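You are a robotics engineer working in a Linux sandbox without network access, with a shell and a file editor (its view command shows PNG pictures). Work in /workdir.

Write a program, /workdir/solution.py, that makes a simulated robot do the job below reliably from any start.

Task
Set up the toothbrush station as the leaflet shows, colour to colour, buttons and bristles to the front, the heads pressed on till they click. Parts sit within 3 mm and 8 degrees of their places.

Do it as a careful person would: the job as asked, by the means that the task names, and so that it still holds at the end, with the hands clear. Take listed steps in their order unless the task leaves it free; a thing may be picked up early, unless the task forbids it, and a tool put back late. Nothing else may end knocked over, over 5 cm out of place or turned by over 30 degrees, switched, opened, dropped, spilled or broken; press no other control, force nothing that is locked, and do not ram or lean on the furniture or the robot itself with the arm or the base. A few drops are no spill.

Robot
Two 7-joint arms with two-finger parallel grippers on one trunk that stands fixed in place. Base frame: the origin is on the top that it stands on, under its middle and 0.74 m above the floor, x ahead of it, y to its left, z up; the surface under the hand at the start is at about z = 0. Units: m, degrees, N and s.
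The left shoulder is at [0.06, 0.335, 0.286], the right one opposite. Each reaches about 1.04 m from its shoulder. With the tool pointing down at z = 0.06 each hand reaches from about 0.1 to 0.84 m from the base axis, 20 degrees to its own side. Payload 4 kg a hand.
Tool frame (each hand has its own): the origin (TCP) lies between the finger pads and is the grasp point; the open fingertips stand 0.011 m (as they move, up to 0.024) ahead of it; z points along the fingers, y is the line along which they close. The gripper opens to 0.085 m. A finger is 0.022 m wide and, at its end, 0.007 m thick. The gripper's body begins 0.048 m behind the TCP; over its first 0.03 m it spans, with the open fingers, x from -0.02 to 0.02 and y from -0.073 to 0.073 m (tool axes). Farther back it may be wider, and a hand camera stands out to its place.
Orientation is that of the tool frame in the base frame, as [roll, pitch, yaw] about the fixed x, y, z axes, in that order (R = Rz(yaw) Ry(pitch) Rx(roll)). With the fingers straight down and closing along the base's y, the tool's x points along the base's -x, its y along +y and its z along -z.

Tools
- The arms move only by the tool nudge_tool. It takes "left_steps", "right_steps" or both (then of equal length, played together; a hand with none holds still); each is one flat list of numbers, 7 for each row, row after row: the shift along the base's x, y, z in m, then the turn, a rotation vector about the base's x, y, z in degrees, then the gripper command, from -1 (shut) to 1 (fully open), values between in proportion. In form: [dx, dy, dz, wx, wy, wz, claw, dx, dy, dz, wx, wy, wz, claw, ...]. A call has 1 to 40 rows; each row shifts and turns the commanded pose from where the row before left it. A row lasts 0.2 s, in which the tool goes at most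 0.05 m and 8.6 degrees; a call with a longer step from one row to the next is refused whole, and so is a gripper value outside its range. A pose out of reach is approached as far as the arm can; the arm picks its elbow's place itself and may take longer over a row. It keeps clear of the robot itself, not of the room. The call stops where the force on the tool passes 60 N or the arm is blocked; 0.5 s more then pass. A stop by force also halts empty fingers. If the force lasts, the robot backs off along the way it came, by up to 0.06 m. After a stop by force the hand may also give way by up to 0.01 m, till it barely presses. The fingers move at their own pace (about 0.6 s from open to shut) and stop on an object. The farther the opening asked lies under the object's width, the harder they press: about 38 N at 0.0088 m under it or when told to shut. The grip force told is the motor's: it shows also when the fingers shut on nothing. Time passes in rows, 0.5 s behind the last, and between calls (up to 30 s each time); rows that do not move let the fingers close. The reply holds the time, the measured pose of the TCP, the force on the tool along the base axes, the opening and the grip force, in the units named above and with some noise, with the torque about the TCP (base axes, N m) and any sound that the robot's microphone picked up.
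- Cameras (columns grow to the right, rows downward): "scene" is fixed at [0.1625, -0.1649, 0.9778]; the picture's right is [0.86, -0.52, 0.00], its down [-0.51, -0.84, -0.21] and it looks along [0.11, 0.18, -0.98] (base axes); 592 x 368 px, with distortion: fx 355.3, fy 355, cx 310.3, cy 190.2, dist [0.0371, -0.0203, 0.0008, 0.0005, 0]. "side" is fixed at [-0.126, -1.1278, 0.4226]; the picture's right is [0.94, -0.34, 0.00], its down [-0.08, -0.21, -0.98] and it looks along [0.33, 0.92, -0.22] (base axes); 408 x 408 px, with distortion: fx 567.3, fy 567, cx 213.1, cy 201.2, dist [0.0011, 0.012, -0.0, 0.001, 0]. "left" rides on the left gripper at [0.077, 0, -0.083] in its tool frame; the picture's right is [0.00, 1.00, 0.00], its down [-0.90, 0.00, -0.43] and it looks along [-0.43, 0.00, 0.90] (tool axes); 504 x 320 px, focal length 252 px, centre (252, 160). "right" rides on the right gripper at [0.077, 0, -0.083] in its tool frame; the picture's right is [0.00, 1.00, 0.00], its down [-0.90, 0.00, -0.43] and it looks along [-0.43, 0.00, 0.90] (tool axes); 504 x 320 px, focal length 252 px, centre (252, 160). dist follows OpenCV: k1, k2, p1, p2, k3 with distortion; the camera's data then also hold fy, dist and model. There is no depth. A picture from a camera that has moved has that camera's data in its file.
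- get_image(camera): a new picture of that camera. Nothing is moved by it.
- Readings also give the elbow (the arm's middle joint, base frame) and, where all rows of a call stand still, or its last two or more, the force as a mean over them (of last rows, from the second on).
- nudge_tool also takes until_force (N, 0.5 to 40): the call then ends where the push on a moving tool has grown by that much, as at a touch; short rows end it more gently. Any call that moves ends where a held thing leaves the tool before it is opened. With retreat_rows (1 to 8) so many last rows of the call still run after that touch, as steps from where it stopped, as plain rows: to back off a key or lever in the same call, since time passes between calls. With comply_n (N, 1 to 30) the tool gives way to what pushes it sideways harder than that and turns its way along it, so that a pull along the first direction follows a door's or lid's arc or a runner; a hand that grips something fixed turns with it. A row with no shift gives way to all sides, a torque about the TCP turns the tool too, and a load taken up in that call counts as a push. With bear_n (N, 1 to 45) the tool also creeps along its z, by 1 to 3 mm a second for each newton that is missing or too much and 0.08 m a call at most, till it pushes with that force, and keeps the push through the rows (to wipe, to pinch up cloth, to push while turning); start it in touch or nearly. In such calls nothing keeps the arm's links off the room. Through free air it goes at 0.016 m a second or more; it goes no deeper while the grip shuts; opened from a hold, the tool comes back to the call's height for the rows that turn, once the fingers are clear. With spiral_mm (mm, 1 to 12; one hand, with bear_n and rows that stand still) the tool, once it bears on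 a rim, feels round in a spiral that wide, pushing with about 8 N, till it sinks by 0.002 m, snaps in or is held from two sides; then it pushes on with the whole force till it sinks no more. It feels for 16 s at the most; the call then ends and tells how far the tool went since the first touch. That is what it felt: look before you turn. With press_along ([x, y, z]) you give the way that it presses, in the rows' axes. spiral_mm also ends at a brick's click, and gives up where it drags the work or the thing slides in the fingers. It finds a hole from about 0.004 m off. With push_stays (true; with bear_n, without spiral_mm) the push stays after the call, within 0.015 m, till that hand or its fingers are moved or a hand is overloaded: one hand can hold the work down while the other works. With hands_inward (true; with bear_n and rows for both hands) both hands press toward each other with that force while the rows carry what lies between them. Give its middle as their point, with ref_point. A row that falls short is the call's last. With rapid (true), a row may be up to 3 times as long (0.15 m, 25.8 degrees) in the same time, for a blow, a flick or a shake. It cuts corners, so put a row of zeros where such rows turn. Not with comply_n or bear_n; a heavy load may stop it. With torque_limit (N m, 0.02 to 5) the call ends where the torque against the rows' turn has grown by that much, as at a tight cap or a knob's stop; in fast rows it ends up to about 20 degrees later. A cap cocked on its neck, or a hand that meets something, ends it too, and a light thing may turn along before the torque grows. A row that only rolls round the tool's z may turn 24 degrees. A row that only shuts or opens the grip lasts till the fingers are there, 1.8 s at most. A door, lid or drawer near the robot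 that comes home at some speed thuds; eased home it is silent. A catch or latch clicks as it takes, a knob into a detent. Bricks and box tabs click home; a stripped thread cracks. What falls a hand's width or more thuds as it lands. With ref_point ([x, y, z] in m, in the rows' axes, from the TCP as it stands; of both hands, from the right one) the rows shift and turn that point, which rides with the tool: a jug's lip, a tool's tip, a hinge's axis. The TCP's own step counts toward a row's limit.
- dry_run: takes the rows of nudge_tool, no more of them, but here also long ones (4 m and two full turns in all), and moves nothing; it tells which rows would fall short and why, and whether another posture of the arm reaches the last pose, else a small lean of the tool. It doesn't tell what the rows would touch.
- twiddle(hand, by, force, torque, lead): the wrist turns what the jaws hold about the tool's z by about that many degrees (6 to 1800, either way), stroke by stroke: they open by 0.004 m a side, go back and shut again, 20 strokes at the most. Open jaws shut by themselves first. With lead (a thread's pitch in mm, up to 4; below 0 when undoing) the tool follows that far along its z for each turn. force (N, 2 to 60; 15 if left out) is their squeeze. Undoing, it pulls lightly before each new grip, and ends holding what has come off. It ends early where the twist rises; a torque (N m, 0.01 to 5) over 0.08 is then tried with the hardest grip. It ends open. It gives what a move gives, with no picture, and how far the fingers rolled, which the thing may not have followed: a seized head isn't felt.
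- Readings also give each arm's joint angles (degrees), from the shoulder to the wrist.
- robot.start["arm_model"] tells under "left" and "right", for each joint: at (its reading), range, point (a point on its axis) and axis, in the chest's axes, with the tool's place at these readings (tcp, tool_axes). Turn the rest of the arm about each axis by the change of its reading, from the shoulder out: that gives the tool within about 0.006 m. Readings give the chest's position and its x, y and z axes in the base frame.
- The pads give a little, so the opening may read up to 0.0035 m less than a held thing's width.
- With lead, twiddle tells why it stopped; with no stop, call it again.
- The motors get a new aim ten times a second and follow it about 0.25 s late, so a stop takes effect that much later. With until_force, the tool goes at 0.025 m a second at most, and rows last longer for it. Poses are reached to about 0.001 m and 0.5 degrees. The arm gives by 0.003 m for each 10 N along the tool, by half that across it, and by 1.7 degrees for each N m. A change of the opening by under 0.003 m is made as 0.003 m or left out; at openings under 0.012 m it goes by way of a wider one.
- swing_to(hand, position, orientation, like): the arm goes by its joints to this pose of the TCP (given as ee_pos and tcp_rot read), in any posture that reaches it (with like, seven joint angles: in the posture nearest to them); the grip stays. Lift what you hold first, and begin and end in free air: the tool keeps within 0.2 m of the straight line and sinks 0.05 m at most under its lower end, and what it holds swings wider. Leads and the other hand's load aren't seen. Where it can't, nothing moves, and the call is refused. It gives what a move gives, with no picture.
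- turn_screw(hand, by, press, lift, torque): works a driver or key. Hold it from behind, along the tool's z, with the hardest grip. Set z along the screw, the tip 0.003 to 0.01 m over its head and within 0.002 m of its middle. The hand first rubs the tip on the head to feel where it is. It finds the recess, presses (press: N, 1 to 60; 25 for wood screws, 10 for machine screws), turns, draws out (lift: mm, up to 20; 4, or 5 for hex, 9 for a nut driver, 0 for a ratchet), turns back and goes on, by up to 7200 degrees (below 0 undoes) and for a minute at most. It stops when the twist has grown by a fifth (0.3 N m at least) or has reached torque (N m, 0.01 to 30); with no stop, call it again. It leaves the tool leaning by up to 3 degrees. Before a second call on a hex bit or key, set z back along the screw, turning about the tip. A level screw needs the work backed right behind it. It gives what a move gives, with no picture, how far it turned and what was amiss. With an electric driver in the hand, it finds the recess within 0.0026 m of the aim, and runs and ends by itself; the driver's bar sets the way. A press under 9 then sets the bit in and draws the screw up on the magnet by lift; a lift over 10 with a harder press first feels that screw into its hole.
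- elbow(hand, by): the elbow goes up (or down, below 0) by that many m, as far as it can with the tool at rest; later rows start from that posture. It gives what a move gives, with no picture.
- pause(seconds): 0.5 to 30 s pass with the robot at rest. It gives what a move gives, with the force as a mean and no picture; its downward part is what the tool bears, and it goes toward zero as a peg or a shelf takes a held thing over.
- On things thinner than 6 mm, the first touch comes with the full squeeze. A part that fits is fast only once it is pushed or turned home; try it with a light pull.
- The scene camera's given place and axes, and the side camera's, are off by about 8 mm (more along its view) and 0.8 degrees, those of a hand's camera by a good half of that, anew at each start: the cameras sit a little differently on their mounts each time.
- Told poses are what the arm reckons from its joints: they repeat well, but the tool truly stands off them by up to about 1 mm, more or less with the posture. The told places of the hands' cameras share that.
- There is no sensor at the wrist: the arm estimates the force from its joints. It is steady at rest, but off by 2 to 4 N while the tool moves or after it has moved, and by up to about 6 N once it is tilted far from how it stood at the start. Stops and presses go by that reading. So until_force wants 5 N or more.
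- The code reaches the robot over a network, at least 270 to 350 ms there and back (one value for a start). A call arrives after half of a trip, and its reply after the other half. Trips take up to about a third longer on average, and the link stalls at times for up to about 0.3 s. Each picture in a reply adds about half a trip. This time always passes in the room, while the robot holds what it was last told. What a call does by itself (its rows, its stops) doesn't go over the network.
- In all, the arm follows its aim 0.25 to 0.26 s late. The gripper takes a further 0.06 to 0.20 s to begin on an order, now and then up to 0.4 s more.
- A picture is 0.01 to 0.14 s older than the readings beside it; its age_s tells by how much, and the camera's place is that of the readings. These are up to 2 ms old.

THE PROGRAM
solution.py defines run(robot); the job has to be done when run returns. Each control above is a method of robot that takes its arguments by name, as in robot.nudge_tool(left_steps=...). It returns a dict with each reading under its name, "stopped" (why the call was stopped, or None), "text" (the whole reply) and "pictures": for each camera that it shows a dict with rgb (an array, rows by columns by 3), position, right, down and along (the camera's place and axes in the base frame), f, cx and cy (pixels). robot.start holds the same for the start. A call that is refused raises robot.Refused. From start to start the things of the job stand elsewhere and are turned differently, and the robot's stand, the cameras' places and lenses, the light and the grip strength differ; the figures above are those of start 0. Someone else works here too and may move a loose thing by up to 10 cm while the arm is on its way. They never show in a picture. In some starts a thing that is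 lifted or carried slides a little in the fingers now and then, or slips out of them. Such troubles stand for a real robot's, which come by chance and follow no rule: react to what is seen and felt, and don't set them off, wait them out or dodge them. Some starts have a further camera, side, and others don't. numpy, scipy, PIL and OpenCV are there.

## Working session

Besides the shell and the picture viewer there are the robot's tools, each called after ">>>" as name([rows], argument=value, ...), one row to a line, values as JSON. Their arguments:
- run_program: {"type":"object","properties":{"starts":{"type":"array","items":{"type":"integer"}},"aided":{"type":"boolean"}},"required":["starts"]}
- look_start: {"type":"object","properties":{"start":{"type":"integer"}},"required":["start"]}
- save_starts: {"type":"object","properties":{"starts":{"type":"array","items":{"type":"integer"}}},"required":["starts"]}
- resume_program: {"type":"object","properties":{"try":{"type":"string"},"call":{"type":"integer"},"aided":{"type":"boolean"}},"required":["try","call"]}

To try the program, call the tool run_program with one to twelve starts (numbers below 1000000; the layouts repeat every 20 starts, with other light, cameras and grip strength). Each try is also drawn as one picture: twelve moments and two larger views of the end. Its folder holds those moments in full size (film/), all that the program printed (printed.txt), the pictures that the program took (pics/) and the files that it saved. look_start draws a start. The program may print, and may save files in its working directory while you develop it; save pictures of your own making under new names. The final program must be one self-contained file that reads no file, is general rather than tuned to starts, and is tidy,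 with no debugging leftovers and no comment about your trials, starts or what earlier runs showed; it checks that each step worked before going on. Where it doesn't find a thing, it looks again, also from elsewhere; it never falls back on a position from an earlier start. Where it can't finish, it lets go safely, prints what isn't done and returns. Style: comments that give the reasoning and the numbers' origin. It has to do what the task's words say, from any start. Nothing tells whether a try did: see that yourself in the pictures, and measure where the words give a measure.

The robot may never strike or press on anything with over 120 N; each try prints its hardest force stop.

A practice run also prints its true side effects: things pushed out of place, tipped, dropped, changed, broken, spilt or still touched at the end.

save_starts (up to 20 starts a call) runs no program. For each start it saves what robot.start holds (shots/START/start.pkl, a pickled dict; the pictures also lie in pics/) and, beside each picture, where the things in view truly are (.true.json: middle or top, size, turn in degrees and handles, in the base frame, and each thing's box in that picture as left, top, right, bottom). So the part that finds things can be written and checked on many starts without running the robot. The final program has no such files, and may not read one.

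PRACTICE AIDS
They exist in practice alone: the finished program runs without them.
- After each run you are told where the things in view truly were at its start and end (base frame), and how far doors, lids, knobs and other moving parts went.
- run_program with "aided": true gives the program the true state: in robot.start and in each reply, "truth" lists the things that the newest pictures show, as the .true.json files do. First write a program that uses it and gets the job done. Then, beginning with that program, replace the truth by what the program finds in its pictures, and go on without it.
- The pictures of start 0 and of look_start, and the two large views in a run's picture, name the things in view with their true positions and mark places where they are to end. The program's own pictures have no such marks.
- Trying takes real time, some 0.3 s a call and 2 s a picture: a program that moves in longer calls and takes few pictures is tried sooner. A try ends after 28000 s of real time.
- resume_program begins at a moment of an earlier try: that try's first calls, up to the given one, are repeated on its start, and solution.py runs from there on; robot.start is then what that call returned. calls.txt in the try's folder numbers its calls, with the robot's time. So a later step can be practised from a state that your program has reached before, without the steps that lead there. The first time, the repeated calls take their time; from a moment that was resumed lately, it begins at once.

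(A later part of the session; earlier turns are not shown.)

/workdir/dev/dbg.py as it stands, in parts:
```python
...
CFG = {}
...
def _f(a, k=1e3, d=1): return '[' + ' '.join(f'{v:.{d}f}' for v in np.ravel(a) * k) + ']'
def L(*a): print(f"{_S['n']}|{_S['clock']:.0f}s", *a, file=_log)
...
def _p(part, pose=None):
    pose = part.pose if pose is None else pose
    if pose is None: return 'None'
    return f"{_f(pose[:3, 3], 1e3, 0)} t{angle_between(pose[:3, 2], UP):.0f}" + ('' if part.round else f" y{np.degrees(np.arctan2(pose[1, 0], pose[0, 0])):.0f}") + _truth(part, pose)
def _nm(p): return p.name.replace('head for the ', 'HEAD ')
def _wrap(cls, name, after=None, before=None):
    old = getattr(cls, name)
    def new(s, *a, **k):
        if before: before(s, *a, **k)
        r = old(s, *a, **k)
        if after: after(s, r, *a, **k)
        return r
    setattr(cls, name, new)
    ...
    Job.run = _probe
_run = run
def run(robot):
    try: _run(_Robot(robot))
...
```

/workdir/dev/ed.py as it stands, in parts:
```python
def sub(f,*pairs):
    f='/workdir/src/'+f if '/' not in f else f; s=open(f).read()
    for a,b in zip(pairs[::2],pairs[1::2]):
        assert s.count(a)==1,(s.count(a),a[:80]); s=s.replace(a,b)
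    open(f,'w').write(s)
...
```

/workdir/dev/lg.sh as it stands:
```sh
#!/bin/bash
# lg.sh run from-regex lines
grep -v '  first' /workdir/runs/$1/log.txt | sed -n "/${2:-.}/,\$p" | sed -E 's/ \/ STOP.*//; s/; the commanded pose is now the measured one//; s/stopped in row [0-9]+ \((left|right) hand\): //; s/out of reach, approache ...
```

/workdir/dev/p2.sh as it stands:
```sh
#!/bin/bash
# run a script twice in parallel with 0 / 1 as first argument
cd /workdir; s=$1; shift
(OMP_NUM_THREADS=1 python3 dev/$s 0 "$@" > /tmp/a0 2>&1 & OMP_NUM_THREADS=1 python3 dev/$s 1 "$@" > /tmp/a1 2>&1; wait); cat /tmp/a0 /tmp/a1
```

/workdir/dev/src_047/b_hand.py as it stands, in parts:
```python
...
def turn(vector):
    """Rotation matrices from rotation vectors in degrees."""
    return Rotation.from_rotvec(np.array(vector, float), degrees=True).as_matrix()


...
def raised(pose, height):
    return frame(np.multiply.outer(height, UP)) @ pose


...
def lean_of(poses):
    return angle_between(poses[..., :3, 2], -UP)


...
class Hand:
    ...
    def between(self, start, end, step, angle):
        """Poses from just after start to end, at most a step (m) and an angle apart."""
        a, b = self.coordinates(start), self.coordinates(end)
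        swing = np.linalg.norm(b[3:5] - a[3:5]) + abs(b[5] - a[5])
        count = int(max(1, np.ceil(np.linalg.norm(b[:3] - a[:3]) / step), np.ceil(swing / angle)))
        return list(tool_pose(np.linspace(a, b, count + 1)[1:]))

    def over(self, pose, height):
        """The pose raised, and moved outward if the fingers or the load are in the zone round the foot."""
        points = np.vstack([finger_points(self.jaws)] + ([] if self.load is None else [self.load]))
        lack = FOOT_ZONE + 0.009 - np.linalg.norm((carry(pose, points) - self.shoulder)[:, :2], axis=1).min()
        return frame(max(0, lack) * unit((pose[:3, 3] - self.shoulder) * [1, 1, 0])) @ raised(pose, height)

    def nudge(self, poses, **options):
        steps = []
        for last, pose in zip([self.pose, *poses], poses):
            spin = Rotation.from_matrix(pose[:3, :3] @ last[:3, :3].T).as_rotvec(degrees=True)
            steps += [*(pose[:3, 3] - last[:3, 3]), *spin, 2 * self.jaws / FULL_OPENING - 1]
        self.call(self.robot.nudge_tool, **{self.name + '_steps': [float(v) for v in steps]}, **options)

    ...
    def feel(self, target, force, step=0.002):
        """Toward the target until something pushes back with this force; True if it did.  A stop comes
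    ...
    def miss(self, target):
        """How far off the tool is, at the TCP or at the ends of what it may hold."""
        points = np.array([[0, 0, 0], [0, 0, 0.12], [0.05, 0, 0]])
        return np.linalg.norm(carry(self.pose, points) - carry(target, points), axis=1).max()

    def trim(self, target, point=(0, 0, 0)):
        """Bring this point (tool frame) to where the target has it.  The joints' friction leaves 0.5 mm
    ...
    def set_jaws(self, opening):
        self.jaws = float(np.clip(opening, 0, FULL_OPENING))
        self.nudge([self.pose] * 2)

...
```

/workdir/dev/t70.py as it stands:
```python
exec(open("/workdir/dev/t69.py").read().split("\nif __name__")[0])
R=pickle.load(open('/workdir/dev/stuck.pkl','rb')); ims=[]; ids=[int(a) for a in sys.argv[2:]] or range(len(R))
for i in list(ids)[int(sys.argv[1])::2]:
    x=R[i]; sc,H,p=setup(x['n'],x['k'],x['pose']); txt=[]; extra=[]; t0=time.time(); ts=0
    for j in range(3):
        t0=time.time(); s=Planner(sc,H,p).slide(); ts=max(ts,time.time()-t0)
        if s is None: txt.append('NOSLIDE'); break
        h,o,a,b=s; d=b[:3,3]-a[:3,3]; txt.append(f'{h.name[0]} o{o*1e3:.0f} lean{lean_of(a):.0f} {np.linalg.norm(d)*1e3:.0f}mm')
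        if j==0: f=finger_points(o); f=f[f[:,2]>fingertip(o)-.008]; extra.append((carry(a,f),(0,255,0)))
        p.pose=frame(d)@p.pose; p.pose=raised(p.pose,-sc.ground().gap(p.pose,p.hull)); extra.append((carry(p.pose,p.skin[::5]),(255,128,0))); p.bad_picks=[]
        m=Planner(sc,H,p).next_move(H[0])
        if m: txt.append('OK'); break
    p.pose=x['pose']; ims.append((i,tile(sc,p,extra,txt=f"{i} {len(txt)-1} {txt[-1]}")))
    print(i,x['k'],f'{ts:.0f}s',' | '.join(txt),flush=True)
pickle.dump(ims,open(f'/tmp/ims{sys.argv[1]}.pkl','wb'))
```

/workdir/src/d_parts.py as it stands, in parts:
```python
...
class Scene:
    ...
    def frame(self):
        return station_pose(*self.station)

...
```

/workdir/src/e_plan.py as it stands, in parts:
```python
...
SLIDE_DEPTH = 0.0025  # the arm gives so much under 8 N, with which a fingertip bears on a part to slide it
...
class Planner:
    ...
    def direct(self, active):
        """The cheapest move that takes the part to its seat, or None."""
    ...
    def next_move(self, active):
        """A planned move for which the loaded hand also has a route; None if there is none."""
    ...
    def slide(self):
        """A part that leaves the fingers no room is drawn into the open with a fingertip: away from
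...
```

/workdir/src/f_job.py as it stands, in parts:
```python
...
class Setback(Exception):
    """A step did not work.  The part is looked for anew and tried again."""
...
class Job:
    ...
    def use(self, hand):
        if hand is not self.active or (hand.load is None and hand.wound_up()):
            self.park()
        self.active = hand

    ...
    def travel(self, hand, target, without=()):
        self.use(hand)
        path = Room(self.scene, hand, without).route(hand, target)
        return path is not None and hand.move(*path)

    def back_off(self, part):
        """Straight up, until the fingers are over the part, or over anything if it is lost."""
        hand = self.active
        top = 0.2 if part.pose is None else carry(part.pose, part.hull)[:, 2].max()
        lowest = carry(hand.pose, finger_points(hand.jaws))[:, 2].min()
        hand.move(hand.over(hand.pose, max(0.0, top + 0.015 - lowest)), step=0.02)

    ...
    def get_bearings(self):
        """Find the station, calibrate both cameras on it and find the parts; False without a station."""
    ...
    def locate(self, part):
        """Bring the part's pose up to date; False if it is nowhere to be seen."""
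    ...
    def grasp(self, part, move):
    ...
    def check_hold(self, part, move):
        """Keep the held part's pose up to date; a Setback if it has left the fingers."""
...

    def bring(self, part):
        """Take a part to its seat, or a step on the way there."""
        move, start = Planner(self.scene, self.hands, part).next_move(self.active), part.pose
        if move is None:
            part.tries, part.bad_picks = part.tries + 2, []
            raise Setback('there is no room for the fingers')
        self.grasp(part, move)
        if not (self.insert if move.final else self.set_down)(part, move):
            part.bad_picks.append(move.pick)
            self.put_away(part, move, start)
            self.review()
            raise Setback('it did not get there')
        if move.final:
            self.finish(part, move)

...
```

```bash
cd /workdir; cat dev/t68.py dev/t69.py; cat dev/base.py | head -80; ls runs/048_start1110; sed -n 125,160p runs/048_start1110/calls.txt | cut -c1-200
```

```text
# random drops (half of them rolled against something): collect those without a plan
exec(open('/workdir/dev/t7.py').read().split("if __name__")[0])
def attitude(p,rng):
    R=turn_z(rng.uniform(0,360)); lying=rng.random()<(0.2 if isinstance(p,Ring) else 0.95)
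    if lying: R=R@turn([0,90,0])@turn_z(rng.choice([0,90,180,270]))
    if lying and isinstance(p,Head): R=turn_z(rng.uniform(0,360))@[turn([0,92,0])@turn_z(90),turn([0,92,0])@turn_z(270),turn([0,83,0])@turn_z(180),turn([0,95,0])][rng.integers(4)]
    return R
def drop(sc,p,rng,touch):
    rel=sc.relief([p]); gr=sc.ground(); S=sc.station
    while True:
        q=frame([rng.uniform(.08,S[0]+.165),S[1]+rng.uniform(-.38,.38),0],attitude(p,rng)); q=raised(q,-gr.gap(q,p.hull))
        if not(rel.gap(q,p.skin)>-.0005 and np.ptp(gr.height(carry(q,p.skin)))<.002): continue
        if not touch: return q
        d=turn_z(rng.uniform(0,360))[:,0]*.001
        for i in range(50):
            r=frame(d)@q
            if rel.gap(r,p.skin)<-.0005: return q
            if np.ptp(gr.height(carry(r,p.skin)))>.002: break
            q=r
def setup(n,k,pose=None):
    sc=layout(n); H=[Hand(Rb,'left'),Hand(Rb,'right')]; H[0].wall=sc.wall
    for p in sc.parts[:k]: p.pose=sc.goal(p)
    if pose is not None: sc.parts[k].pose=pose.copy()
    return sc,H,sc.parts[k]
if __name__=='__main__':
  seed=int(sys.argv[1]); N=int(sys.argv[2]); rng=np.random.default_rng(seed+100); out=[]
  for i in range(N):
    n=int(rng.integers(20)); k=int(rng.choice([0,1,2,3,4,5,3,4,5,6,7,8,6,7,8,9,9])); sc,H,p=setup(n,k); touch=i%2
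    p.pose=drop(sc,p,rng,touch); rec=dict(n=n,k=k,pose=p.pose.copy(),touch=touch); t0=time.time()
    m=Planner(sc,H,p).next_move(H[0]); rec['txt']=say(m,p) if m else 'NONE'; rec['t']=time.time()-t0; out.append(rec)
    pickle.dump(out,open(f'/workdir/dev/wedge{seed}.pkl','wb'))
exec(open("/workdir/dev/t68.py").read().split("\nif __name__")[0])
def tile(sc,p,extra=(),r=40,z=2,txt=''):
    rel=sc.relief([p]); c=np.array(rel.cells(p.pose[:3,3])); h=np.pad(rel.heights,r)[c[0]:c[0]+2*r,c[1]:c[1]+2*r]
    im=cv2.resize(np.dstack([np.uint8(np.clip(h/.05,0,1)**.6*220+20)]*3),None,fx=z,fy=z,interpolation=0)
    px=lambda w:tuple(int(a) for a in (((w[:2]-rel.CORNER)/rel.CELL-c+r+.5)*z)[::-1])
    for pts,col in [(carry(p.pose,p.skin[::3]),(0,0,255))]+list(extra):
        for w in pts: cv2.circle(im,px(w),0,col,-1)
    im=np.ascontiguousarray(im[::-1,::-1]); cv2.putText(im,txt,(2,10),0,.35,(0,255,255),1); im[0]=im[:,0]=(255,100,0); return im
def montage(ims,n=10,out='/workdir/dev/m.png'):
    while len(ims)%n: ims.append(ims[0]*0)
    cv2.imwrite(out,np.vstack([np.hstack(ims[i:i+n]) for i in range(0,len(ims),n)]))
if __name__=='__main__':
    R=sum([pickle.load(open(f'/workdir/dev/wedge{s}.pkl','rb')) for s in (0,1)],[]); R=sorted([x for x in R if x['txt']=='NONE'],key=lambda x:x['k']//3)
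    pickle.dump(R,open('/workdir/dev/stuck.pkl','wb')); ims=[]
    for i,x in enumerate(R):
        sc,H,p=setup(x['n'],x['k'],x['pose']); ims.append(tile(sc,p,txt=f"{i} k{x['k']} {x['pose'][0,3]:.2f},{x['pose'][1,3]:.2f} t{x['touch']}"))
    montage(ims); print(len(R))
import numpy as np, cv2
from scipy.spatial.transform import Rotation as Rot
DOWN=np.array([[-1.,0,0],[0,1,0],[0,0,-1]])
def Rz(d): return Rot.from_euler('z',d,degrees=True).as_matrix()
def Ry(d): return Rot.from_euler('y',d,degrees=True).as_matrix()
def Rx(d): return Rot.from_euler('x',d,degrees=True).as_matrix()
class B:
    def __init__(s,robot):
        s.r=robot; s.last=robot.start; s.p={}; s.R={}; s.g={}
        for h in('left','right'):
            s.sync(h); s.g[h]=min(1,robot.start[h+'_opening']/0.085*2-1)
            if robot.start[h+'_finger_force']>5: s.g[h]=-1
    def sync(s,h):
        s.p[h]=np.array(s.last[h+'_ee_pos'],float); s.R[h]=Rot.from_euler('xyz',s.last[h+'_tcp_rot'],degrees=True).as_matrix()
    def rows(s,h,p,R,g,step=.045,ang=8):
        d=np.array(p)-s.p[h]; w=Rot.from_matrix(R@s.R[h].T).as_rotvec(degrees=True)
        n=int(max(1,np.ceil(np.linalg.norm(d)/step),np.ceil(np.linalg.norm(w)/ang)))
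        return [list(d/n)+list(w/n)+[g]]*n
    def go(s,h,p=None,R=None,g=None,step=.045,hold=0,**k):
        p=s.p[h] if p is None else np.array(p,float); R=s.R[h] if R is None else R
        if g is not None: s.g[h]=g
        rows=s.rows(h,p,R,s.g[h],step)+[[0]*6+[s.g[h]]]*hold
        while rows:
            s.last=s.r.nudge_tool(**{h+'_steps':[float(x) for r in rows[:40] for x in r]},**k); rows=rows[40:]
            if s.last['stopped']: break
        s.p[h]=p; s.R[h]=R
        L=s.last
        print(h,'->',np.round(p,4),'got',L[h+'_ee_pos'],L[h+'_tcp_rot'],'F',L[h+'_force'],'M',L[h+'_moment'],'op',L[h+'_opening'],L[h+'_finger_force'],'t',L['clock'],[l for l in L['text'].split('\n') if not l.startswith(('left_','right_','chest','clock','hardest','stops so')) and 'joints allow' not in l] or '')
        if L['stopped']: s.sync(h)
        return L
    def pic(s,c):
        s.last=s.r.get_image(camera=c); return s.last['pictures'][c]
def cam_pose(c,R):
    "TCP position for camera position c"
    return np.array(c)-R@np.array([.077,0,-.083])
def rpy(R): return [float(x) for x in Rot.from_matrix(R).as_euler('xyz',degrees=True)]
def swing(b,h,p,R,like=None):
    k={} if like is None else {'like':like}
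    b.last=b.r.swing_to(hand=h,position=[float(x) for x in p],orientation=rpy(R),**k); b.p[h]=np.array(p,float); b.R[h]=R
    L=b.last; print('swing',h,L[h+'_ee_pos'],L[h+'_tcp_rot'],L[h+'_joint angles'],L['stopped'],L['clock'])
def dry(b,h,p,R):
    d=np.array(p)-b.p[h]; w=Rot.from_matrix(R@b.R[h].T).as_rotvec(degrees=True)
    return b.r.dry_run(**{h+'_steps':[float(x) for x in list(d)+list(w)+[b.g[h]]]})

def claw(w): return w/0.085*2-1
def tr(b,name,near=None):
    c=[t for t in b.last.get('truth',[]) if name in t['name']]
    if near is not None: c.sort(key=lambda t:np.linalg.norm(np.array(t['centre'])-near))
    return c[0] if c else None
def show(b,name):
    print('   TRUE',[(t['name'],t['centre'],t['yaw'],t['tilt']) for t in b.last.get('truth',[]) if name in t['name']])
_f=open('log.txt','w')
def print(*a):
    _f.write(' '.join(str(x) for x in a)+'\n'); _f.flush()
calls.txt
film
film.png
keep.pkl
log.txt
pics
printed.txt
solution.py
125 337.7 s nudge_tool
126 339.3 s nudge_tool
127 340.8 s nudge_tool
128 343.5 s nudge_tool
129 345.2 s nudge_tool
130 345.6 s get_image
131 350.1 s nudge_tool
132 352.2 s nudge_tool
133 353.5 s nudge_tool
134 353.9 s get_image
135 358.2 s nudge_tool
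136 359.5 s nudge_tool
137 359.9 s get_image
138 364.6 s nudge_tool
139 366.5 s nudge_tool
140 367.8 s nudge_tool
141 368.2 s get_image
142 374.3 s nudge_tool
143 375.5 s nudge_tool
144 375.9 s get_image
145 381.1 s nudge_tool
146 383.7 s nudge_tool
147 385.0 s nudge_tool
148 385.4 s get_image
149 392.6 s nudge_tool
150 393.8 s nudge_tool
151 394.2 s get_image
152 398.8 s nudge_tool
153 400.9 s nudge_tool
154 402.1 s nudge_tool
155 402.6 s get_image
156 408.9 s nudge_tool
157 410.2 s nudge_tool
158 410.7 s get_image
159 415.9 s nudge_tool
160 418.6 s nudge_tool
```

```bash
cd /workdir; time dev/p2.sh t70.py | sort -n; dev/lg.sh 048_start1110 "pink ring" 60 170
```

```text
0 1 1s l o0 lean20 30mm | OK
1 2 1s r o60 lean40 75mm | OK
2 1 1s r o0 lean20 90mm | OK
3 1 1s r o60 lean40 80mm | OK
4 1 1s l o0 lean0 90mm | OK
5 1 1s l o0 lean0 65mm | OK
6 4 0s r o60 lean0 90mm | OK
7 3 0s l o0 lean20 35mm | OK
8 3 0s NOSLIDE
9 3 0s r o60 lean20 90mm | OK
10 5 0s r o0 lean40 90mm | OK
11 5 0s l o0 lean40 55mm | OK
12 5 0s l o0 lean20 40mm | OK
13 4 0s l o0 lean40 80mm | OK
14 5 0s r o60 lean40 40mm | OK
15 5 0s NOSLIDE
16 3 0s l o0 lean40 20mm | l o60 lean20 90mm | OK
17 5 0s r o0 lean40 80mm | OK
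18 3 0s NOSLIDE
19 3 0s r o0 lean40 85mm | OK
20 4 0s NOSLIDE
21 5 0s l o0 lean20 50mm | OK
22 3 0s r o60 lean20 70mm | OK
23 3 0s r o60 lean40 60mm | OK
24 5 0s r o60 lean20 90mm | OK
25 3 0s r o0 lean40 90mm | OK
26 5 0s l o0 lean0 90mm | OK
27 4 0s r o60 lean40 65mm | OK
28 3 0s r o0 lean40 90mm | OK
29 4 0s l o0 lean20 55mm | OK
30 3 0s r o0 lean40 40mm | OK
31 5 0s l o0 lean40 90mm | OK
32 3 0s l o0 lean20 45mm | OK
33 4 0s l o0 lean40 65mm | OK
34 5 0s l o60 lean20 90mm | OK
35 5 0s r o60 lean0 60mm | OK
36 4 0s l o0 lean40 50mm | OK
37 4 0s l o60 lean40 85mm | OK
38 3 0s NOSLIDE
39 5 0s NOSLIDE
40 4 0s l o0 lean40 40mm | OK
41 5 0s l o0 lean40 80mm | OK
42 3 0s NOSLIDE
43 4 0s r o0 lean40 75mm | OK
44 5 0s r o0 lean40 80mm | OK
45 7 1s r o0 lean0 70mm | OK
46 7 1s l o60 lean0 80mm | OK
47 8 1s l o0 lean20 80mm | OK
48 8 1s l o0 lean40 85mm | r o0 lean20 20mm | OK
49 7 1s r o0 lean0 90mm | OK
50 7 1s r o0 lean20 45mm | OK
51 7 1s l o0 lean40 90mm | r o0 lean20 25mm | OK
52 6 1s l o0 lean0 90mm | OK
53 7 1s r o60 lean0 40mm | OK
54 6 1s l o0 lean0 90mm | OK
55 8 1s r o60 lean20 80mm | OK
56 7 1s l o0 lean0 55mm | OK
57 7 1s r o60 lean20 50mm | OK
58 8 1s r o60 lean0 90mm | OK
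59 7 1s l o0 lean20 65mm | OK
60 6 1s l o60 lean0 70mm | OK
61 8 1s r o0 lean40 45mm | r o0 lean40 20mm | r o0 lean40 20mm
62 6 1s l o0 lean20 90mm | OK
63 7 1s r o0 lean20 40mm | OK
64 8 1s l o0 lean20 65mm | OK
65 7 1s r o0 lean20 90mm | OK
66 6 0s l o0 lean40 90mm | OK
67 7 1s r o0 lean0 45mm | OK
68 7 0s l o0 lean20 60mm | OK
69 7 0s r o0 lean40 80mm | r o0 lean40 25mm | r o0 lean40 20mm
70 6 1s r o60 lean20 90mm | OK
71 6 0s l o60 lean20 90mm | OK
72 7 1s r o60 lean0 90mm | OK
73 6 0s l o0 lean40 80mm | OK
74 8 1s r o0 lean20 70mm | OK
75 7 0s NOSLIDE
76 8 1s r o0 lean40 55mm | OK
77 8 0s r o0 lean40 90mm | OK
78 6 1s l o0 lean20 40mm | OK
79 8 1s r o60 lean0 85mm | OK
80 7 1s l o0 lean0 65mm | OK
81 8 1s l o60 lean20 40mm | OK
82 8 1s r o60 lean0 70mm | OK
83 7 1s l o60 lean20 85mm | OK
84 6 1s r o0 lean0 90mm | OK
85 6 1s l o60 lean0 90mm | OK
86 6 1s l o0 lean0 75mm | OK
87 7 1s r o60 lean0 90mm | OK
88 8 1s r o0 lean20 90mm | OK
89 8 1s l o0 lean20 45mm | OK
90 8 1s l o0 lean40 70mm | OK
91 9 1s l o60 lean0 75mm | OK
92 9 1s r o0 lean40 80mm | OK
93 9 1s l o0 lean0 45mm | OK
117|315s find pink ring l [157 391 4] t0 err[-0.4 1.1 -0.5] Tt0 y-62.0 c0.92 v2.0
117|315s plan l hold0 final lean 35>35 yaw 180 cost 1.9 stop 0
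124|334s grasp w17.7 F34 [157 391 4] t0 err[-0.1 0.5 -0.5] Tt0 y-65.0
125|338s ! nudge_tool heard: thud / the held thing left the tool
125|338s ! move failed left [0.20 0.31 0.21 0.41 35.10 180.04] [0.31 0.04 0.21 -0.07 34.80 180.12] [-2 14 -6 123 -1 77 -4]
126|339s ! SETBACK it slipped out of the fingers
134|354s ! search pink ring [360 341 13] t0 err[0.9 1.2 -0.5] Tt0 y-179.0
141|368s find pink ring l [359 341 13] t0 err[0.1 1.1 -0.5] Tt0 y-179.0 c0.93 v1.3
141|368s ! plan None
141|368s ! SETBACK there is no room for the fingers
148|385s find pink ring l [360 341 13] t0 err[0.6 1.3 -0.5] Tt0 y-179.0 c0.91 v1.1
148|385s ! plan None
148|385s ! SETBACK there is no room for the fingers
155|402s find pink ring l [359 341 13] t0 err[0.2 1.4 -0.5] Tt0 y-179.0 c0.91 v1.4
155|402s ! plan None
155|402s ! SETBACK there is no room for the fingers
162|420s find pink ring l [360 341 13] t0 err[0.7 1.1 -0.5] Tt0 y-179.0 c0.92 v1.1
162|420s ! plan None
162|420s ! SETBACK there is no room for the fingers
171|444s find orange ring l [162 292 9] t90 err[0.2 0.6 0.5] Tt90 y-87.0 c0.84 v1.9
171|444s plan l hold0 ASIDE [250 356 18] t90 lean 40>40 yaw 186 cost 5.8 stop 0
176|461s grasp w18.0 F32 [163 292 9] t90 err[1.3 -0.3 0.5] Tt90 y-80.0
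187|486s find orange ring l [250 356 18] t90 err[0.3 0.9 0.4] Tt90 y-51.0 c0.97 v1.4
187|486s plan l hold0 final lean 45>45 yaw 217 cost 2.9 stop 8
193|504s grasp w17.7 F33 [251 356 18] t90 err[3.9 2.4 -0.6] Tt89 y-50.0
195|511s load [300 96 191] t180 err[0.2 1.1 4.3] Tt177 y-113.0 S [300.1 80.6] -0.4
197|517s insert off [0.9 -0.3 7.2] F [1 -0 2]
205|532s find blue ring l [156 218 4] t0 err[-0.3 0.8 -0.5] Tt0 y86.0 c1.00 v1.3
205|532s plan l hold0 final lean 30>30 yaw 180 cost 1.9 stop 0
211|548s grasp w18.9 F42 [156 218 4] t0 err[0.8 -0.1 -0.5] Tt0 y86.0
213|553s load [301 149 191] t0 err[1.2 -0.1 -0.6] Tt0 y85.0 S [300.5 80.6] -0.1
215|560s insert off [0.2 -0.3 -0.1] F [1 0 -2]
226|584s find HEAD orange l [366 -144 44] t0 y0 err[0.1 0.9 0.0] Tt0 y-90.0 c0.88 v2.0
226|584s plan l hold0 final lean 0>0 yaw 180 cost -0.0 stop 0
231|598s grasp w10.9 F45 [366 -144 44] t0 y0 err[0.5 1.0 0.0] Tt0 y-90.0
233|604s load [301 97 223] t0 y0 err[0.2 0.2 0.2] Tt1 y-90.0 S [300.4 80.8] 0.0
235|609s insert off [-0.8 -0.5 10.2] F [2 1 -2]
236|613s   ~moved orange brush [301 94 92] by 3 t1
236|613s   ~moved orange brush ring [302 93 148] by 3 t179
236|613s   nudge_tool heard: snap
236|613s press off [3.0 -3.5 -2.7] F [2 0 -2]
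246|635s find HEAD blue r [365 -205 44] t0 y-1 err[-0.2 0.2 -0.0] Tt0 y-90.0 c0.77 v2.0
246|635s plan r hold0 final lean 0>0 yaw 179 cost -0.0 stop 0
251|649s grasp w11.2 F45 [366 -205 44] t0 y-1 err[0.1 0.3 -0.0] Tt0 y-90.0
253|657s load [300 148 221] t0 y0 err[-0.9 0.8 1.5] Tt1 y-90.0 S [301.1 80.8] 0.4
255|662s insert off [0.8 -0.3 11.8] F [1 -0 -2]
256|667s   ~moved blue brush ring [302 152 148] by 4 t1
256|667s   nudge_tool heard: snap
256|667s press off [3.3 2.6 -1.4] F [0 -1 -0]
265|685s find sand timer r [244 -300 12] t90 err[-0.4 0.7 -0.2] Tt90 y1.0 c0.85 v2.0
265|685s plan r hold0 final lean 33>60 yaw 267 cost 3.1 stop 0
270|700s grasp w23.6 F39 [244 -300 12] t90 err[0.9 0.0 -0.2] Tt90 y0.0
273|714s load [303 -5 91] t0 err[-0.3 0.3 -0.0] Tt1 y165.0 S [300.6 80.1] -0.0
275|721s insert off [-0.5 -0.2 -0.3] F [-2 2 -3]
284|742s find sand timer r [300 -4 55] t0 err[-0.0 0.4 0.0] Tt0 y164.0 c1.00 v1.3
291|756s station [300.6 80.1] -0.0
291|756s station [300.6 80.1] -0.0
291|756s review 1110110111
292|761s end pics 70 elbows 6 max elbow y-wall -0.241 real 688s cpu 135
real	3m19.274s
user	5m48.653s
sys	0m8.671s
```

```bash
cd /workdir; cat > /tmp/e.py <<'E'
exec(open('/workdir/dev/ed.py').read())
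sub('f_job.py', '''    def bring(self, part):
        """Take a part to its seat, or a step on the way there."""
        move, start = Planner(self.scene, self.hands, part).next_move(self.active), part.pose
        if move is None:
            part.tries, part.bad_picks = part.tries + 2, []
            raise Setback('there is no room for the fingers')
        self.grasp(part, move)
''', '''    def slide(self, part, hand, opening, touch, end):
        """Feel for the part with a fingertip, bear on it and draw it along."""
        part.slides.append(touch)
        self.use(hand)
        hand.set_jaws(opening)
        if not (self.travel(hand, hand.over(touch, 0.04)) and hand.trim(raised(touch, 0.008))):
            raise Setback('the hand did not get over it')
        if not hand.feel(raised(touch, -0.006), 5, step=0.0015):
            raise Setback('it is no longer where it was')
        if hand.miss(touch) > 0.005:
            raise Setback('the fingers met something on the way down')
        start, shift = hand.pose, frame(end[:3, 3] - touch[:3, 3])
        bearing = raised(start, -SLIDE_DEPTH)
        hand.nudge([bearing] * 2 + hand.between(bearing, shift @ bearing, 0.004, 4), until_force=20)
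        part.pose = frame((hand.pose - start)[:3, 3] * [1, 1, 0]) @ part.pose
        self.back_off(part)

    def bring(self, part):
        """Take a part to its seat, or a step on the way there."""
        planner, start = Planner(self.scene, self.hands, part), part.pose
        move = planner.next_move(self.active)
        if move is None:
            slide, part.bad_picks = planner.slide(), []
            if slide is None:
                part.tries += 2
                raise Setback('there is no room for the fingers')
            self.slide(part, *slide)
            return
        self.grasp(part, move)
''')
sub('/workdir/dev/dbg.py', '''_run = run
''', '''_wrap(Job, 'slide', lambda s, r, part, hand, opening, touch, end: L('! slid to', _p(part)), lambda s, part, hand, opening, touch, end: L('! slide', _nm(part), hand.name[0], f'o{opening * 1e3:.0f} lean {lean_of(touch):.0f}', _f(touch[:3, 3], 1e3, 1), 'by', _f(end[:3, 3] - touch[:3, 3], 1e3, 0), _p(part)))
if CFG.get('slides'):  # slide parts on purpose; what stands is dropped first
    def _probe2(s):
        s.get_bearings(); rng = np.random.default_rng(int(abs(s.hands[0].mount[0]) * 1e9))
        for k in CFG['slides']:
            part = s.scene.parts[k]; part.bad_picks = []
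            try:
                if not s.locate(part): L('! PROBE lost'); continue
                if part.pose[2, 2] > .9 and not isinstance(part, Ring):
                    pl = Planner(s.scene, s.hands, part); move = pl.direct(s.active); s.grasp(part, move); hand = move.hand
                    for _ in range(20):
                        t = hand.pose.copy(); t[:3, 3] = [s.scene.station[0] + rng.uniform(-.06, .04), s.scene.station[1] + rng.uniform(.1, .28) * np.sign(part.pose[1, 3] - s.scene.station[1]), .16 + .07 * isinstance(part, Handle)]
                        t = t @ frame([0, 0, 0], turn([rng.uniform(-14, 14), rng.uniform(-14, 14), 0]))
                        if s.travel(hand, t, [part]): break
                    hand.set_jaws(.04); hand.nudge([hand.pose] * 4); L('! TEST DROP', _nm(part), _f(hand.pose[:3, 3], 1e3, 0)); s.check_hold(part, move)
            except Setback: s.back_off(part)
            try:
                if not s.locate(part): L('! PROBE lost'); continue
                sl = Planner(s.scene, s.hands, part).slide()
                if sl is None: L('! PROBE no slide'); continue
                CFG['verbose'] = 1; s.slide(part, *sl); CFG['verbose'] = 0; want = part.pose[:3, 3].copy(); s.locate(part)
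                L('! PROBE off', _f(part.pose[:3, 3] - want, 1e3, 0) if part.pose is not None else None)
            except Setback: CFG['verbose'] = 0; s.back_off(part)
        return []
    Job.run = _probe2
_run = run
''')
E
python3 /tmp/e.py; dev/mk.sh "dict(slides=[3,4,5,9,6,0],limit=3200)"
```

```text
(no output)
```

>>> run_program(starts=[1003,1010], aided=true)

```text
start 1003: the program ran to its end; ended at 678 s after 261 calls; force stops 0; side effects: none; picture: runs/049_start1003/film.png
truly, at the start (base frame, m): blue brush handle middle [0.32, 0.19, 0.084], turned -90.0 degrees; blue brush ring middle [0.098, 0.399, 0.005], turned -4.0 degrees; orange brush handle middle [0.32, 0.32, 0.084], turned -90.0 degrees; orange brush ring middle [0.175, 0.118, 0.014], turned 105.0 degrees; pink brush handle middle [0.32, 0.255, 0.084], turned -90.0 degrees; pink brush ring middle [0.167, 0.289, 0.014], turned 171.0 degrees; sand timer middle [0.181, -0.245, 0.047], turned -173.0 degrees; sonic brush head middle [0.312, -0.135, 0.044], turned -90.0 degrees; sonic brush head middle [0.312, -0.195, 0.044], turned -90.0 degrees; sonic brush head middle [0.312, -0.255, 0.044], turned -90.0 degrees; toothbrush leaflet middle [0.534, 0.024, 0.133], turned -90.0 degrees; toothbrush station middle [0.25, 0.03, 0.021], turned -90.0 degrees; green work board middle [0.26, 0.03, 0.012], turned -90.0 degrees
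truly, at the end (base frame, m): blue brush handle middle [0.32, 0.19, 0.084], turned -90.0 degrees; blue brush ring middle [0.171, 0.418, 0.005], turned -4.0 degrees; orange brush handle middle [0.32, 0.32, 0.084], turned -90.0 degrees; orange brush ring middle [0.175, 0.118, 0.014], turned 105.0 degrees; pink brush handle middle [0.185, 0.267, 0.021], turned -83.0 degrees; pink brush ring middle [0.165, 0.314, 0.014], turned 157.0 degrees; sand timer middle [0.235, -0.246, 0.047], turned -176.0 degrees; sonic brush head middle [0.274, -0.196, 0.015], turned -132.0 degrees; sonic brush head middle [0.312, -0.195, 0.044], turned -90.0 degrees; sonic brush head middle [0.312, -0.255, 0.044], turned -90.0 degrees; toothbrush leaflet middle [0.534, 0.024, 0.133], turned -90.0 degrees
The station is set up.

start 1010: the program ran to its end; ended at 737 s after 288 calls; force stops 0; side effects: none; picture: runs/049_start1010/film.png
truly, at the start (base frame, m): blue brush handle middle [0.37, 0.24, 0.084], turned -90.0 degrees; blue brush ring middle [0.156, 0.217, 0.005], turned 86.0 degrees; orange brush handle middle [0.37, 0.37, 0.084], turned -90.0 degrees; orange brush ring middle [0.162, 0.291, 0.009], turned -87.0 degrees; pink brush handle middle [0.37, 0.305, 0.084], turned -90.0 degrees; pink brush ring middle [0.157, 0.39, 0.005], turned -62.0 degrees; sand timer middle [0.244, -0.301, 0.012], turned 1.0 degrees; sonic brush head middle [0.362, -0.085, 0.044], turned -90.0 degrees; sonic brush head middle [0.362, -0.145, 0.044], turned -90.0 degrees; sonic brush head middle [0.362, -0.205, 0.044], turned -90.0 degrees; toothbrush leaflet middle [0.579, -0.021, 0.133], turned -89.0 degrees; toothbrush station middle [0.3, 0.08, 0.021], turned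 -90.0 degrees; green work board middle [0.31, 0.08, 0.012], turned -90.0 degrees
truly, at the end (base frame, m): blue brush handle middle [0.37, 0.24, 0.084], turned -90.0 degrees; blue brush ring middle [0.12, 0.179, 0.005], turned 86.0 degrees; orange brush handle middle [0.37, 0.37, 0.084], turned -90.0 degrees; orange brush ring middle [0.162, 0.291, 0.009], turned -87.0 degrees; pink brush handle middle [0.328, 0.259, 0.03], turned -60.0 degrees; pink brush ring middle [0.127, 0.408, 0.005], turned -60.0 degrees; sand timer middle [0.247, -0.303, 0.012], turned -1.0 degrees; sonic brush head middle [0.227, -0.133, 0.015], turned -124.0 degrees; sonic brush head middle [0.362, -0.145, 0.044], turned -90.0 degrees; sonic brush head middle [0.362, -0.205, 0.044], turned -90.0 degrees
The station is set up.
```

```bash
cd /workdir; for r in 049_start1003 049_start1010; do echo == $r; grep -v '  first' runs/$r/log.txt | grep -v 'find\|~moved\|plan\|grasp' | cut -c1-190; done
```

```text
== 049_start1003
2|4s ! tuck -0.055 > -0.114 
35|86s bearings True [0.25113554 0.02989036 0.09872903] [-1.0 1.2 -10.4 2.3 -1.4 7.2][227 217 202] [1.0 -1.4 -13.4 0.4 -2.2 -4.5][209 203 184]
49|149s ! slide pink ring l o60 lean 40 [144.1 267.3 45.6] by [34 -9 0] [168 289 13] t0 err[0.7 -0.1 -0.5] true t0 y171.0
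50|153s     nudge_tool l [196 252 92] [27 29 -13 131 11 50 90] [-1 1 -1]
51|156s     nudge_tool l [144 267 86] [48 35 9 134 -2 52 23] [-2 1 0]
52|158s     nudge_tool l [145 267 54] [48 41 8 134 -3 45 23] [-0 -1 -3]
53|161s     nudge_tool l [144 268 44] [48 43 8 134 -3 43 23] [-2 -0 -1]
54|164s     nudge_tool l [178 259 42] [46 44 9 128 -1 48 24] [-1 -1 -2]
55|165s     nudge_tool l [178 259 61] [46 40 9 129 -1 51 24] [-2 1 -3]
55|165s ! slid to [202 280 13] t0 err[30.7 -5.8 -0.5] true t0 y175.0
71|208s ! PROBE off [-30 6 -0]
83|234s ! slide orange ring r o0 lean 0 [176.2 114.2 42.2] by [18 68 0] [176 118 13] t0 err[1.2 -0.3 -0.5] true t0 y105.0
84|242s     nudge_tool l [440 360 360] [32 11 46 88 -8 85 14] [-1 -0 -0]
85|244s     nudge_tool r [439 -360 359] [-5 9 -0 86 0 84 5] [-1 -2 0]
86|249s     nudge_tool r [261 -38 246] [27 13 -34 106 8 63 58] [-1 -2 1]
87|252s     nudge_tool r [176 114 82] [51 43 -38 101 34 48 75] [0 -1 -0]
88|254s     nudge_tool r [176 114 50] [52 46 -36 102 36 44 73] [-1 -1 0]
89|256s     nudge_tool r [176 114 42] [53 46 -35 102 37 43 72] [-1 -2 2]
90|261s     nudge_tool r [193 183 39] [56 53 -35 87 36 51 77] [-2 -2 -0]
91|263s     nudge_tool r [193 183 57] [55 51 -36 87 35 53 77] [-1 -2 -2]
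91|263s ! slid to [193 186 13] t0 err[18.2 68.0 -0.5] true t0 y105.0
107|305s ! PROBE off [-17 -68 0]
127|349s ! slide blue ring l o60 lean 40 [120.8 376.1 36.6] by [72 19 0] [99 400 5] t0 err[1.2 0.7 -0.5] true t0 y-4.0
128|353s     nudge_tool l [177 356 154] [-40 21 -42 132 13 63 86] [-1 -0 -0]
129|356s     nudge_tool l [169 360 149] [-43 20 -32 133 7 61 59] [1 -2 -1]
130|359s     nudge_tool l [161 364 135] [-44 23 -20 134 2 58 37] [-1 -1 -2]
131|361s     nudge_tool l [155 367 127] [-43 26 -10 134 -2 58 16] [-1 -2 -1]
132|363s     nudge_tool l [128 381 76] [-45 36 -4 137 0 46 12] [-2 -1 -1]
133|366s     swing_to l [128 380 77] [-26 38 22 138 -14 49 32] [-2 -0 -1]
133|366s ! tuck -0.109 > -0.170 
134|367s     nudge_tool l [121 376 44] [-29 44 19 140 -17 40 36] [-1 -2 -2]
135|370s     nudge_tool l [120 377 35] [-29 45 18 140 -18 38 36] [-1 -1 -0]
136|375s     nudge_tool l [192 396 34] [-24 46 17 128 -19 50 28] [-4 -2 5]
137|377s     nudge_tool l [193 396 49] [-24 43 18 128 -18 52 28] [-2 -3 -1]
137|377s ! slid to [171 419 5] t0 err[0.4 0.7 -0.5] true t0 y-4.0
146|396s ! PROBE off [1 -0 -0]
163|439s ! TEST DROP sand timer [236 -241 160]
164|440s ! SETBACK it slipped out of the fingers
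172|455s ! search sand timer [236 -247 47] t0 err[0.9 -0.9 -0.0] true t0 y-176.0
178|468s ! PROBE no slide
192|505s ! TEST DROP HEAD pink handle [270 -237 160]
193|507s ! SETBACK it slipped out of the fingers
201|522s ! search HEAD pink handle [273 -199 16] t92 y-145 err[2.3 -0.6 0.7] true t91 y-132.0
208|538s ! slide HEAD pink handle l o60 lean 0 [256.2 -169.2 41.5] by [-46 46 0] [273 -198 16] t92 y-144 err[1.8 -0.2 0.7] true t91 y-132.0
209|546s     nudge_tool r [440 -360 361] [22 10 33 87 -5 85 10] [-1 -1 0]
210|548s     nudge_tool l [440 360 359] [-18 10 -16 86 3 84 2] [-2 -2 -0]
211|553s     nudge_tool l [284 -86 240] [32 34 -50 85 27 73 42] [-1 -1 -2]
212|556s     nudge_tool l [256 -169 82] [44 53 -46 84 42 61 51] [-1 -2 0]
213|558s     elbow l [256 -169 81] [60 45 -13 85 12 52 73] [-1 -1 0]
214|560s     nudge_tool l [257 -170 50] [61 48 -13 86 13 48 72] [0 -0 0]
215|563s     nudge_tool l [255 -169 39] [62 48 -12 87 12 46 72] [-1 -2 3]
215|563s ! SETBACK it is no longer where it was
229|599s ! nudge_tool heard: thud
230|601s ! TEST DROP pink handle [258 297 230]
231|602s ! SETBACK it slipped out of the fingers
239|618s ! search pink handle [192 270 20] t90 y30 err[1.4 -0.3 -0.5] true t90 y-80.0
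246|634s ! slide pink handle l o60 lean 20 [242.9 272.1 59.2] by [-8 -29 0] [192 269 20] t90 y-0 err[1.0 -0.7 -0.5] true t90 y-80.0
247|640s     nudge_tool l [241 293 148] [49 13 49 134 -12 53 -51] [-1 -0 -1]
248|644s     nudge_tool l [242 276 160] [32 13 25 129 -9 59 66] [0 -1 -0]
249|647s     nudge_tool l [243 272 99] [26 23 20 133 -14 46 95] [-2 -0 -1]
250|648s     nudge_tool l [243 272 68] [25 28 18 135 -17 40 98] [-2 -1 -2]
251|652s     nudge_tool l [243 272 55] [24 31 16 135 -18 37 99] [-2 -0 -0]
252|654s     nudge_tool l [235 243 53] [28 31 14 135 -21 36 94] [-1 -0 -1]
253|656s     nudge_tool l [235 243 78] [29 26 16 134 -18 41 92] [-1 -2 -1]
253|656s ! slid to [184 240 20] t90 y-0 err[-0.8 -26.6 -0.5] true t90 y-83.0
260|668s ! changed pink ring [165 314 13] t0 err[0.1 -0.1 -0.5] true t0 y157.0 was [172 287 13]
260|668s ! PROBE off [2 27 -0]
261|678s end pics 57 elbows 8 max elbow y-wall -0.109 real 470s cpu 102
== 049_start1010
3|5s ! tuck -0.050 > -0.034 
5|7s ! tuck -0.007 > 0.004 
5|7s ! move failed left [0.38 0.38 0.36 0.00 0.00 360.00] [0.38 0.38 0.36 0.00 0.00 360.00] [95 -21 81 96 21 88 164]
36|84s bearings True [0.29897257 0.07978078 0.06653357] [4.5 -1.3 -1.0 -0.2 1.5 0.9][249 254 252] [-1.9 -0.3 3.4 4.3 -1.7 6.0][215 210 204]
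56|159s ! slide pink ring l o60 lean 40 [177.6 365.8 36.6] by [-35 20 0] [156 389 4] t0 err[-1.0 -0.6 -0.5] true t0 y-62.0
57|163s     nudge_tool l [201 383 84] [-33 34 -30 132 23 51 83] [-1 0 1]
58|166s     nudge_tool l [191 377 86] [-34 32 -18 133 9 49 56] [-1 1 1]
59|169s     nudge_tool l [183 369 80] [-34 34 -6 133 -2 49 32] [-1 0 2]
60|171s     nudge_tool l [178 366 77] [-33 37 2 132 -10 51 14] [-1 1 1]
61|173s     nudge_tool l [178 366 44] [-33 43 2 132 -11 45 16] [-2 1 2]
62|176s     nudge_tool l [177 366 34] [-33 45 2 132 -11 43 16] [-1 0 2]
63|179s     nudge_tool l [144 385 32] [-38 45 4 135 -7 41 20] [-0 -1 5]
64|180s     nudge_tool l [144 386 51] [-38 41 5 135 -7 44 19] [-0 -0 1]
64|180s ! slid to [122 408 4] t0 err[-4.7 0.2 -0.5] true t0 y-60.0
74|199s ! PROBE off [4 -1 -0]
90|234s ! slide orange ring l o0 lean 40 [165.7 273.3 43.0] by [-28 -28 0] [162 290 9] t90 err[-0.4 -0.7 0.3] true t90 y-87.0
91|239s     nudge_tool l [209 331 76] [-24 41 5 127 -18 57 124] [-1 0 2]
92|244s     nudge_tool l [169 279 82] [66 40 46 135 -20 54 -21] [0 2 0]
93|246s     elbow l [169 279 82] [50 35 23 134 -7 50 -40] [-1 1 1]
94|248s     nudge_tool l [165 273 83] [57 38 26 132 -8 53 -53] [0 2 -0]
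95|249s     nudge_tool l [165 273 51] [56 43 24 132 -11 47 -52] [-0 1 0]
96|252s     nudge_tool l [166 273 40] [55 46 23 132 -12 46 -52] [-0 1 0]
97|256s     nudge_tool l [138 245 37] [60 46 20 132 -16 46 -56] [-0 2 1]
98|257s     nudge_tool l [138 246 58] [61 42 21 133 -14 50 -57] [-1 1 -0]
98|257s ! slid to [133 263 9] t90 err[-28.8 -28.3 0.3] true t90 y-87.0
113|291s ! PROBE off [28 27 -0]
125|317s ! slide blue ring r o60 lean 20 [125.1 201.5 33.9] by [-35 -35 0] [155 217 4] t0 err[-1.3 -0.3 -0.5] true t0 y86.0
126|325s     nudge_tool l [439 360 359] [7 9 15 87 -2 84 8] [0 -0 -1]
127|326s     nudge_tool r [440 -359 360] [-6 10 -2 86 0 85 4] [-1 -1 0]
128|332s     nudge_tool r [124 203 74] [63 42 -16 98 -14 31 -123] [-1 -1 1]
129|333s     nudge_tool r [125 201 42] [62 46 -17 100 -12 27 -123] [1 -0 -0]
130|336s     nudge_tool r [125 202 32] [62 47 -17 100 -12 26 -122] [-0 -1 0]
131|340s     nudge_tool r [90 166 31] [63 44 -19 109 -14 19 -122] [-0 -1 2]
132|341s     nudge_tool r [90 165 48] [63 42 -18 108 -14 21 -123] [0 -2 -0]
132|341s ! slid to [120 181 4] t0 err[0.3 1.9 -0.5] true t0 y86.0
141|363s ! PROBE off [-1 -2 0]
156|400s ! slide sand timer r o60 lean 20 [270.3 -329.4 33.6] by [-43 -25 0] [242 -301 12] t90 err[-1.7 0.2 -0.3] true t90 y1.0
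157|406s     nudge_tool r [278 -321 116] [-20 18 -12 133 -8 42 15] [-0 -2 1]
158|409s     nudge_tool r [271 -328 74] [-16 30 -21 129 13 43 45] [1 -1 2]
159|411s     nudge_tool r [269 -329 42] [-13 36 -18 131 16 37 42] [0 -2 1]
160|414s     nudge_tool r [270 -330 32] [-13 37 -17 131 17 35 42] [1 -2 3]
161|418s     nudge_tool r [229 -354 30] [-16 36 -15 139 20 28 43] [3 -1 5]
162|419s     nudge_tool r [227 -355 68] [-20 28 -19 137 16 37 47] [0 -2 0]
162|419s ! slid to [201 -325 12] t90 err[-45.6 -21.8 -0.3] true t90 y-1.0
175|448s ! PROBE off [44 23 0]
190|490s ! TEST DROP HEAD pink handle [271 -158 160]
191|492s ! SETBACK it slipped out of the fingers
199|506s ! search HEAD pink handle [225 -141 20] t83 y-16 err[-0.7 -0.2 -1.1] true t82 y-104.0
206|522s ! slide HEAD pink handle l o0 lean 0 [223.6 -137.5 47.5] by [10 17 0] [224 -141 15] t95 y-16 err[-1.7 0.1 0.5] true t82 y-104.0
207|530s     nudge_tool r [439 -360 360] [8 9 15 87 -2 84 8] [1 -1 -0]
208|532s     nudge_tool l [440 359 360] [-19 10 -18 86 3 85 1] [-0 0 -0]
209|537s     nudge_tool l [293 20 263] [16 21 -50 98 17 70 53] [-1 0 -0]
210|540s     nudge_tool l [224 -136 87] [42 50 -50 93 44 58 74] [-1 -0 -1]
211|542s     elbow l [224 -137 88] [58 41 -20 93 16 48 96] [-0 -0 -1]
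212|544s     nudge_tool l [224 -137 55] [59 44 -18 95 18 44 94] [-0 -0 -1]
213|546s     nudge_tool l [224 -138 50] [59 45 -18 95 19 44 94] [0 -0 1]
214|549s     nudge_tool l [234 -120 48] [57 44 -18 98 19 42 95] [-1 1 -1]
215|550s     nudge_tool l [234 -121 66] [57 42 -19 97 19 44 95] [-1 0 -0]
215|550s ! slid to [234 -123 15] t95 y-16 err[7.0 9.9 3.5] true t91 y-124.0
222|562s ! PROBE off [-7 -7 1]
236|602s ! nudge_tool heard: thud
237|604s ! TEST DROP pink handle [270 253 231]
238|605s ! SETBACK it slipped out of the fingers
246|619s ! search pink handle [326 260 29] t84 y101 err[-1.5 1.1 -1.1] true t84 y-60.0
253|636s ! slide pink handle l o60 lean 20 [262.1 224.1 62.1] by [-90 0 0] [326 259 30] t83 y88 err[-1.7 0.1 0.4] true t84 y-60.0
254|643s     nudge_tool l [347 312 155] [20 15 40 128 -31 50 2] [-1 -1 -1]
255|648s     nudge_tool l [262 224 102] [44 25 15 126 -2 48 32] [-1 1 1]
256|650s     nudge_tool l [262 225 70] [43 30 14 128 -3 42 32] [0 0 -1]
257|652s     nudge_tool l [262 223 60] [44 32 15 128 -4 40 33] [-0 1 2]
258|658s     nudge_tool l [172 223 58] [53 28 11 141 -7 32 25] [0 1 -0]
259|660s     nudge_tool l [172 224 86] [54 22 12 139 -5 39 23] [-1 -0 -1]
259|660s ! slid to [237 258 30] t83 y88 err[-91.3 -0.6 0.4] true t84 y-60.0
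279|706s ! search pink handle [326 259 30] t85 y103 err[-1.6 0.4 0.2] true t84 y-60.0
286|726s ! PROBE off [90 0 -0]
288|736s end pics 64 elbows 11 max elbow y-wall -0.078 real 498s cpu 120
```

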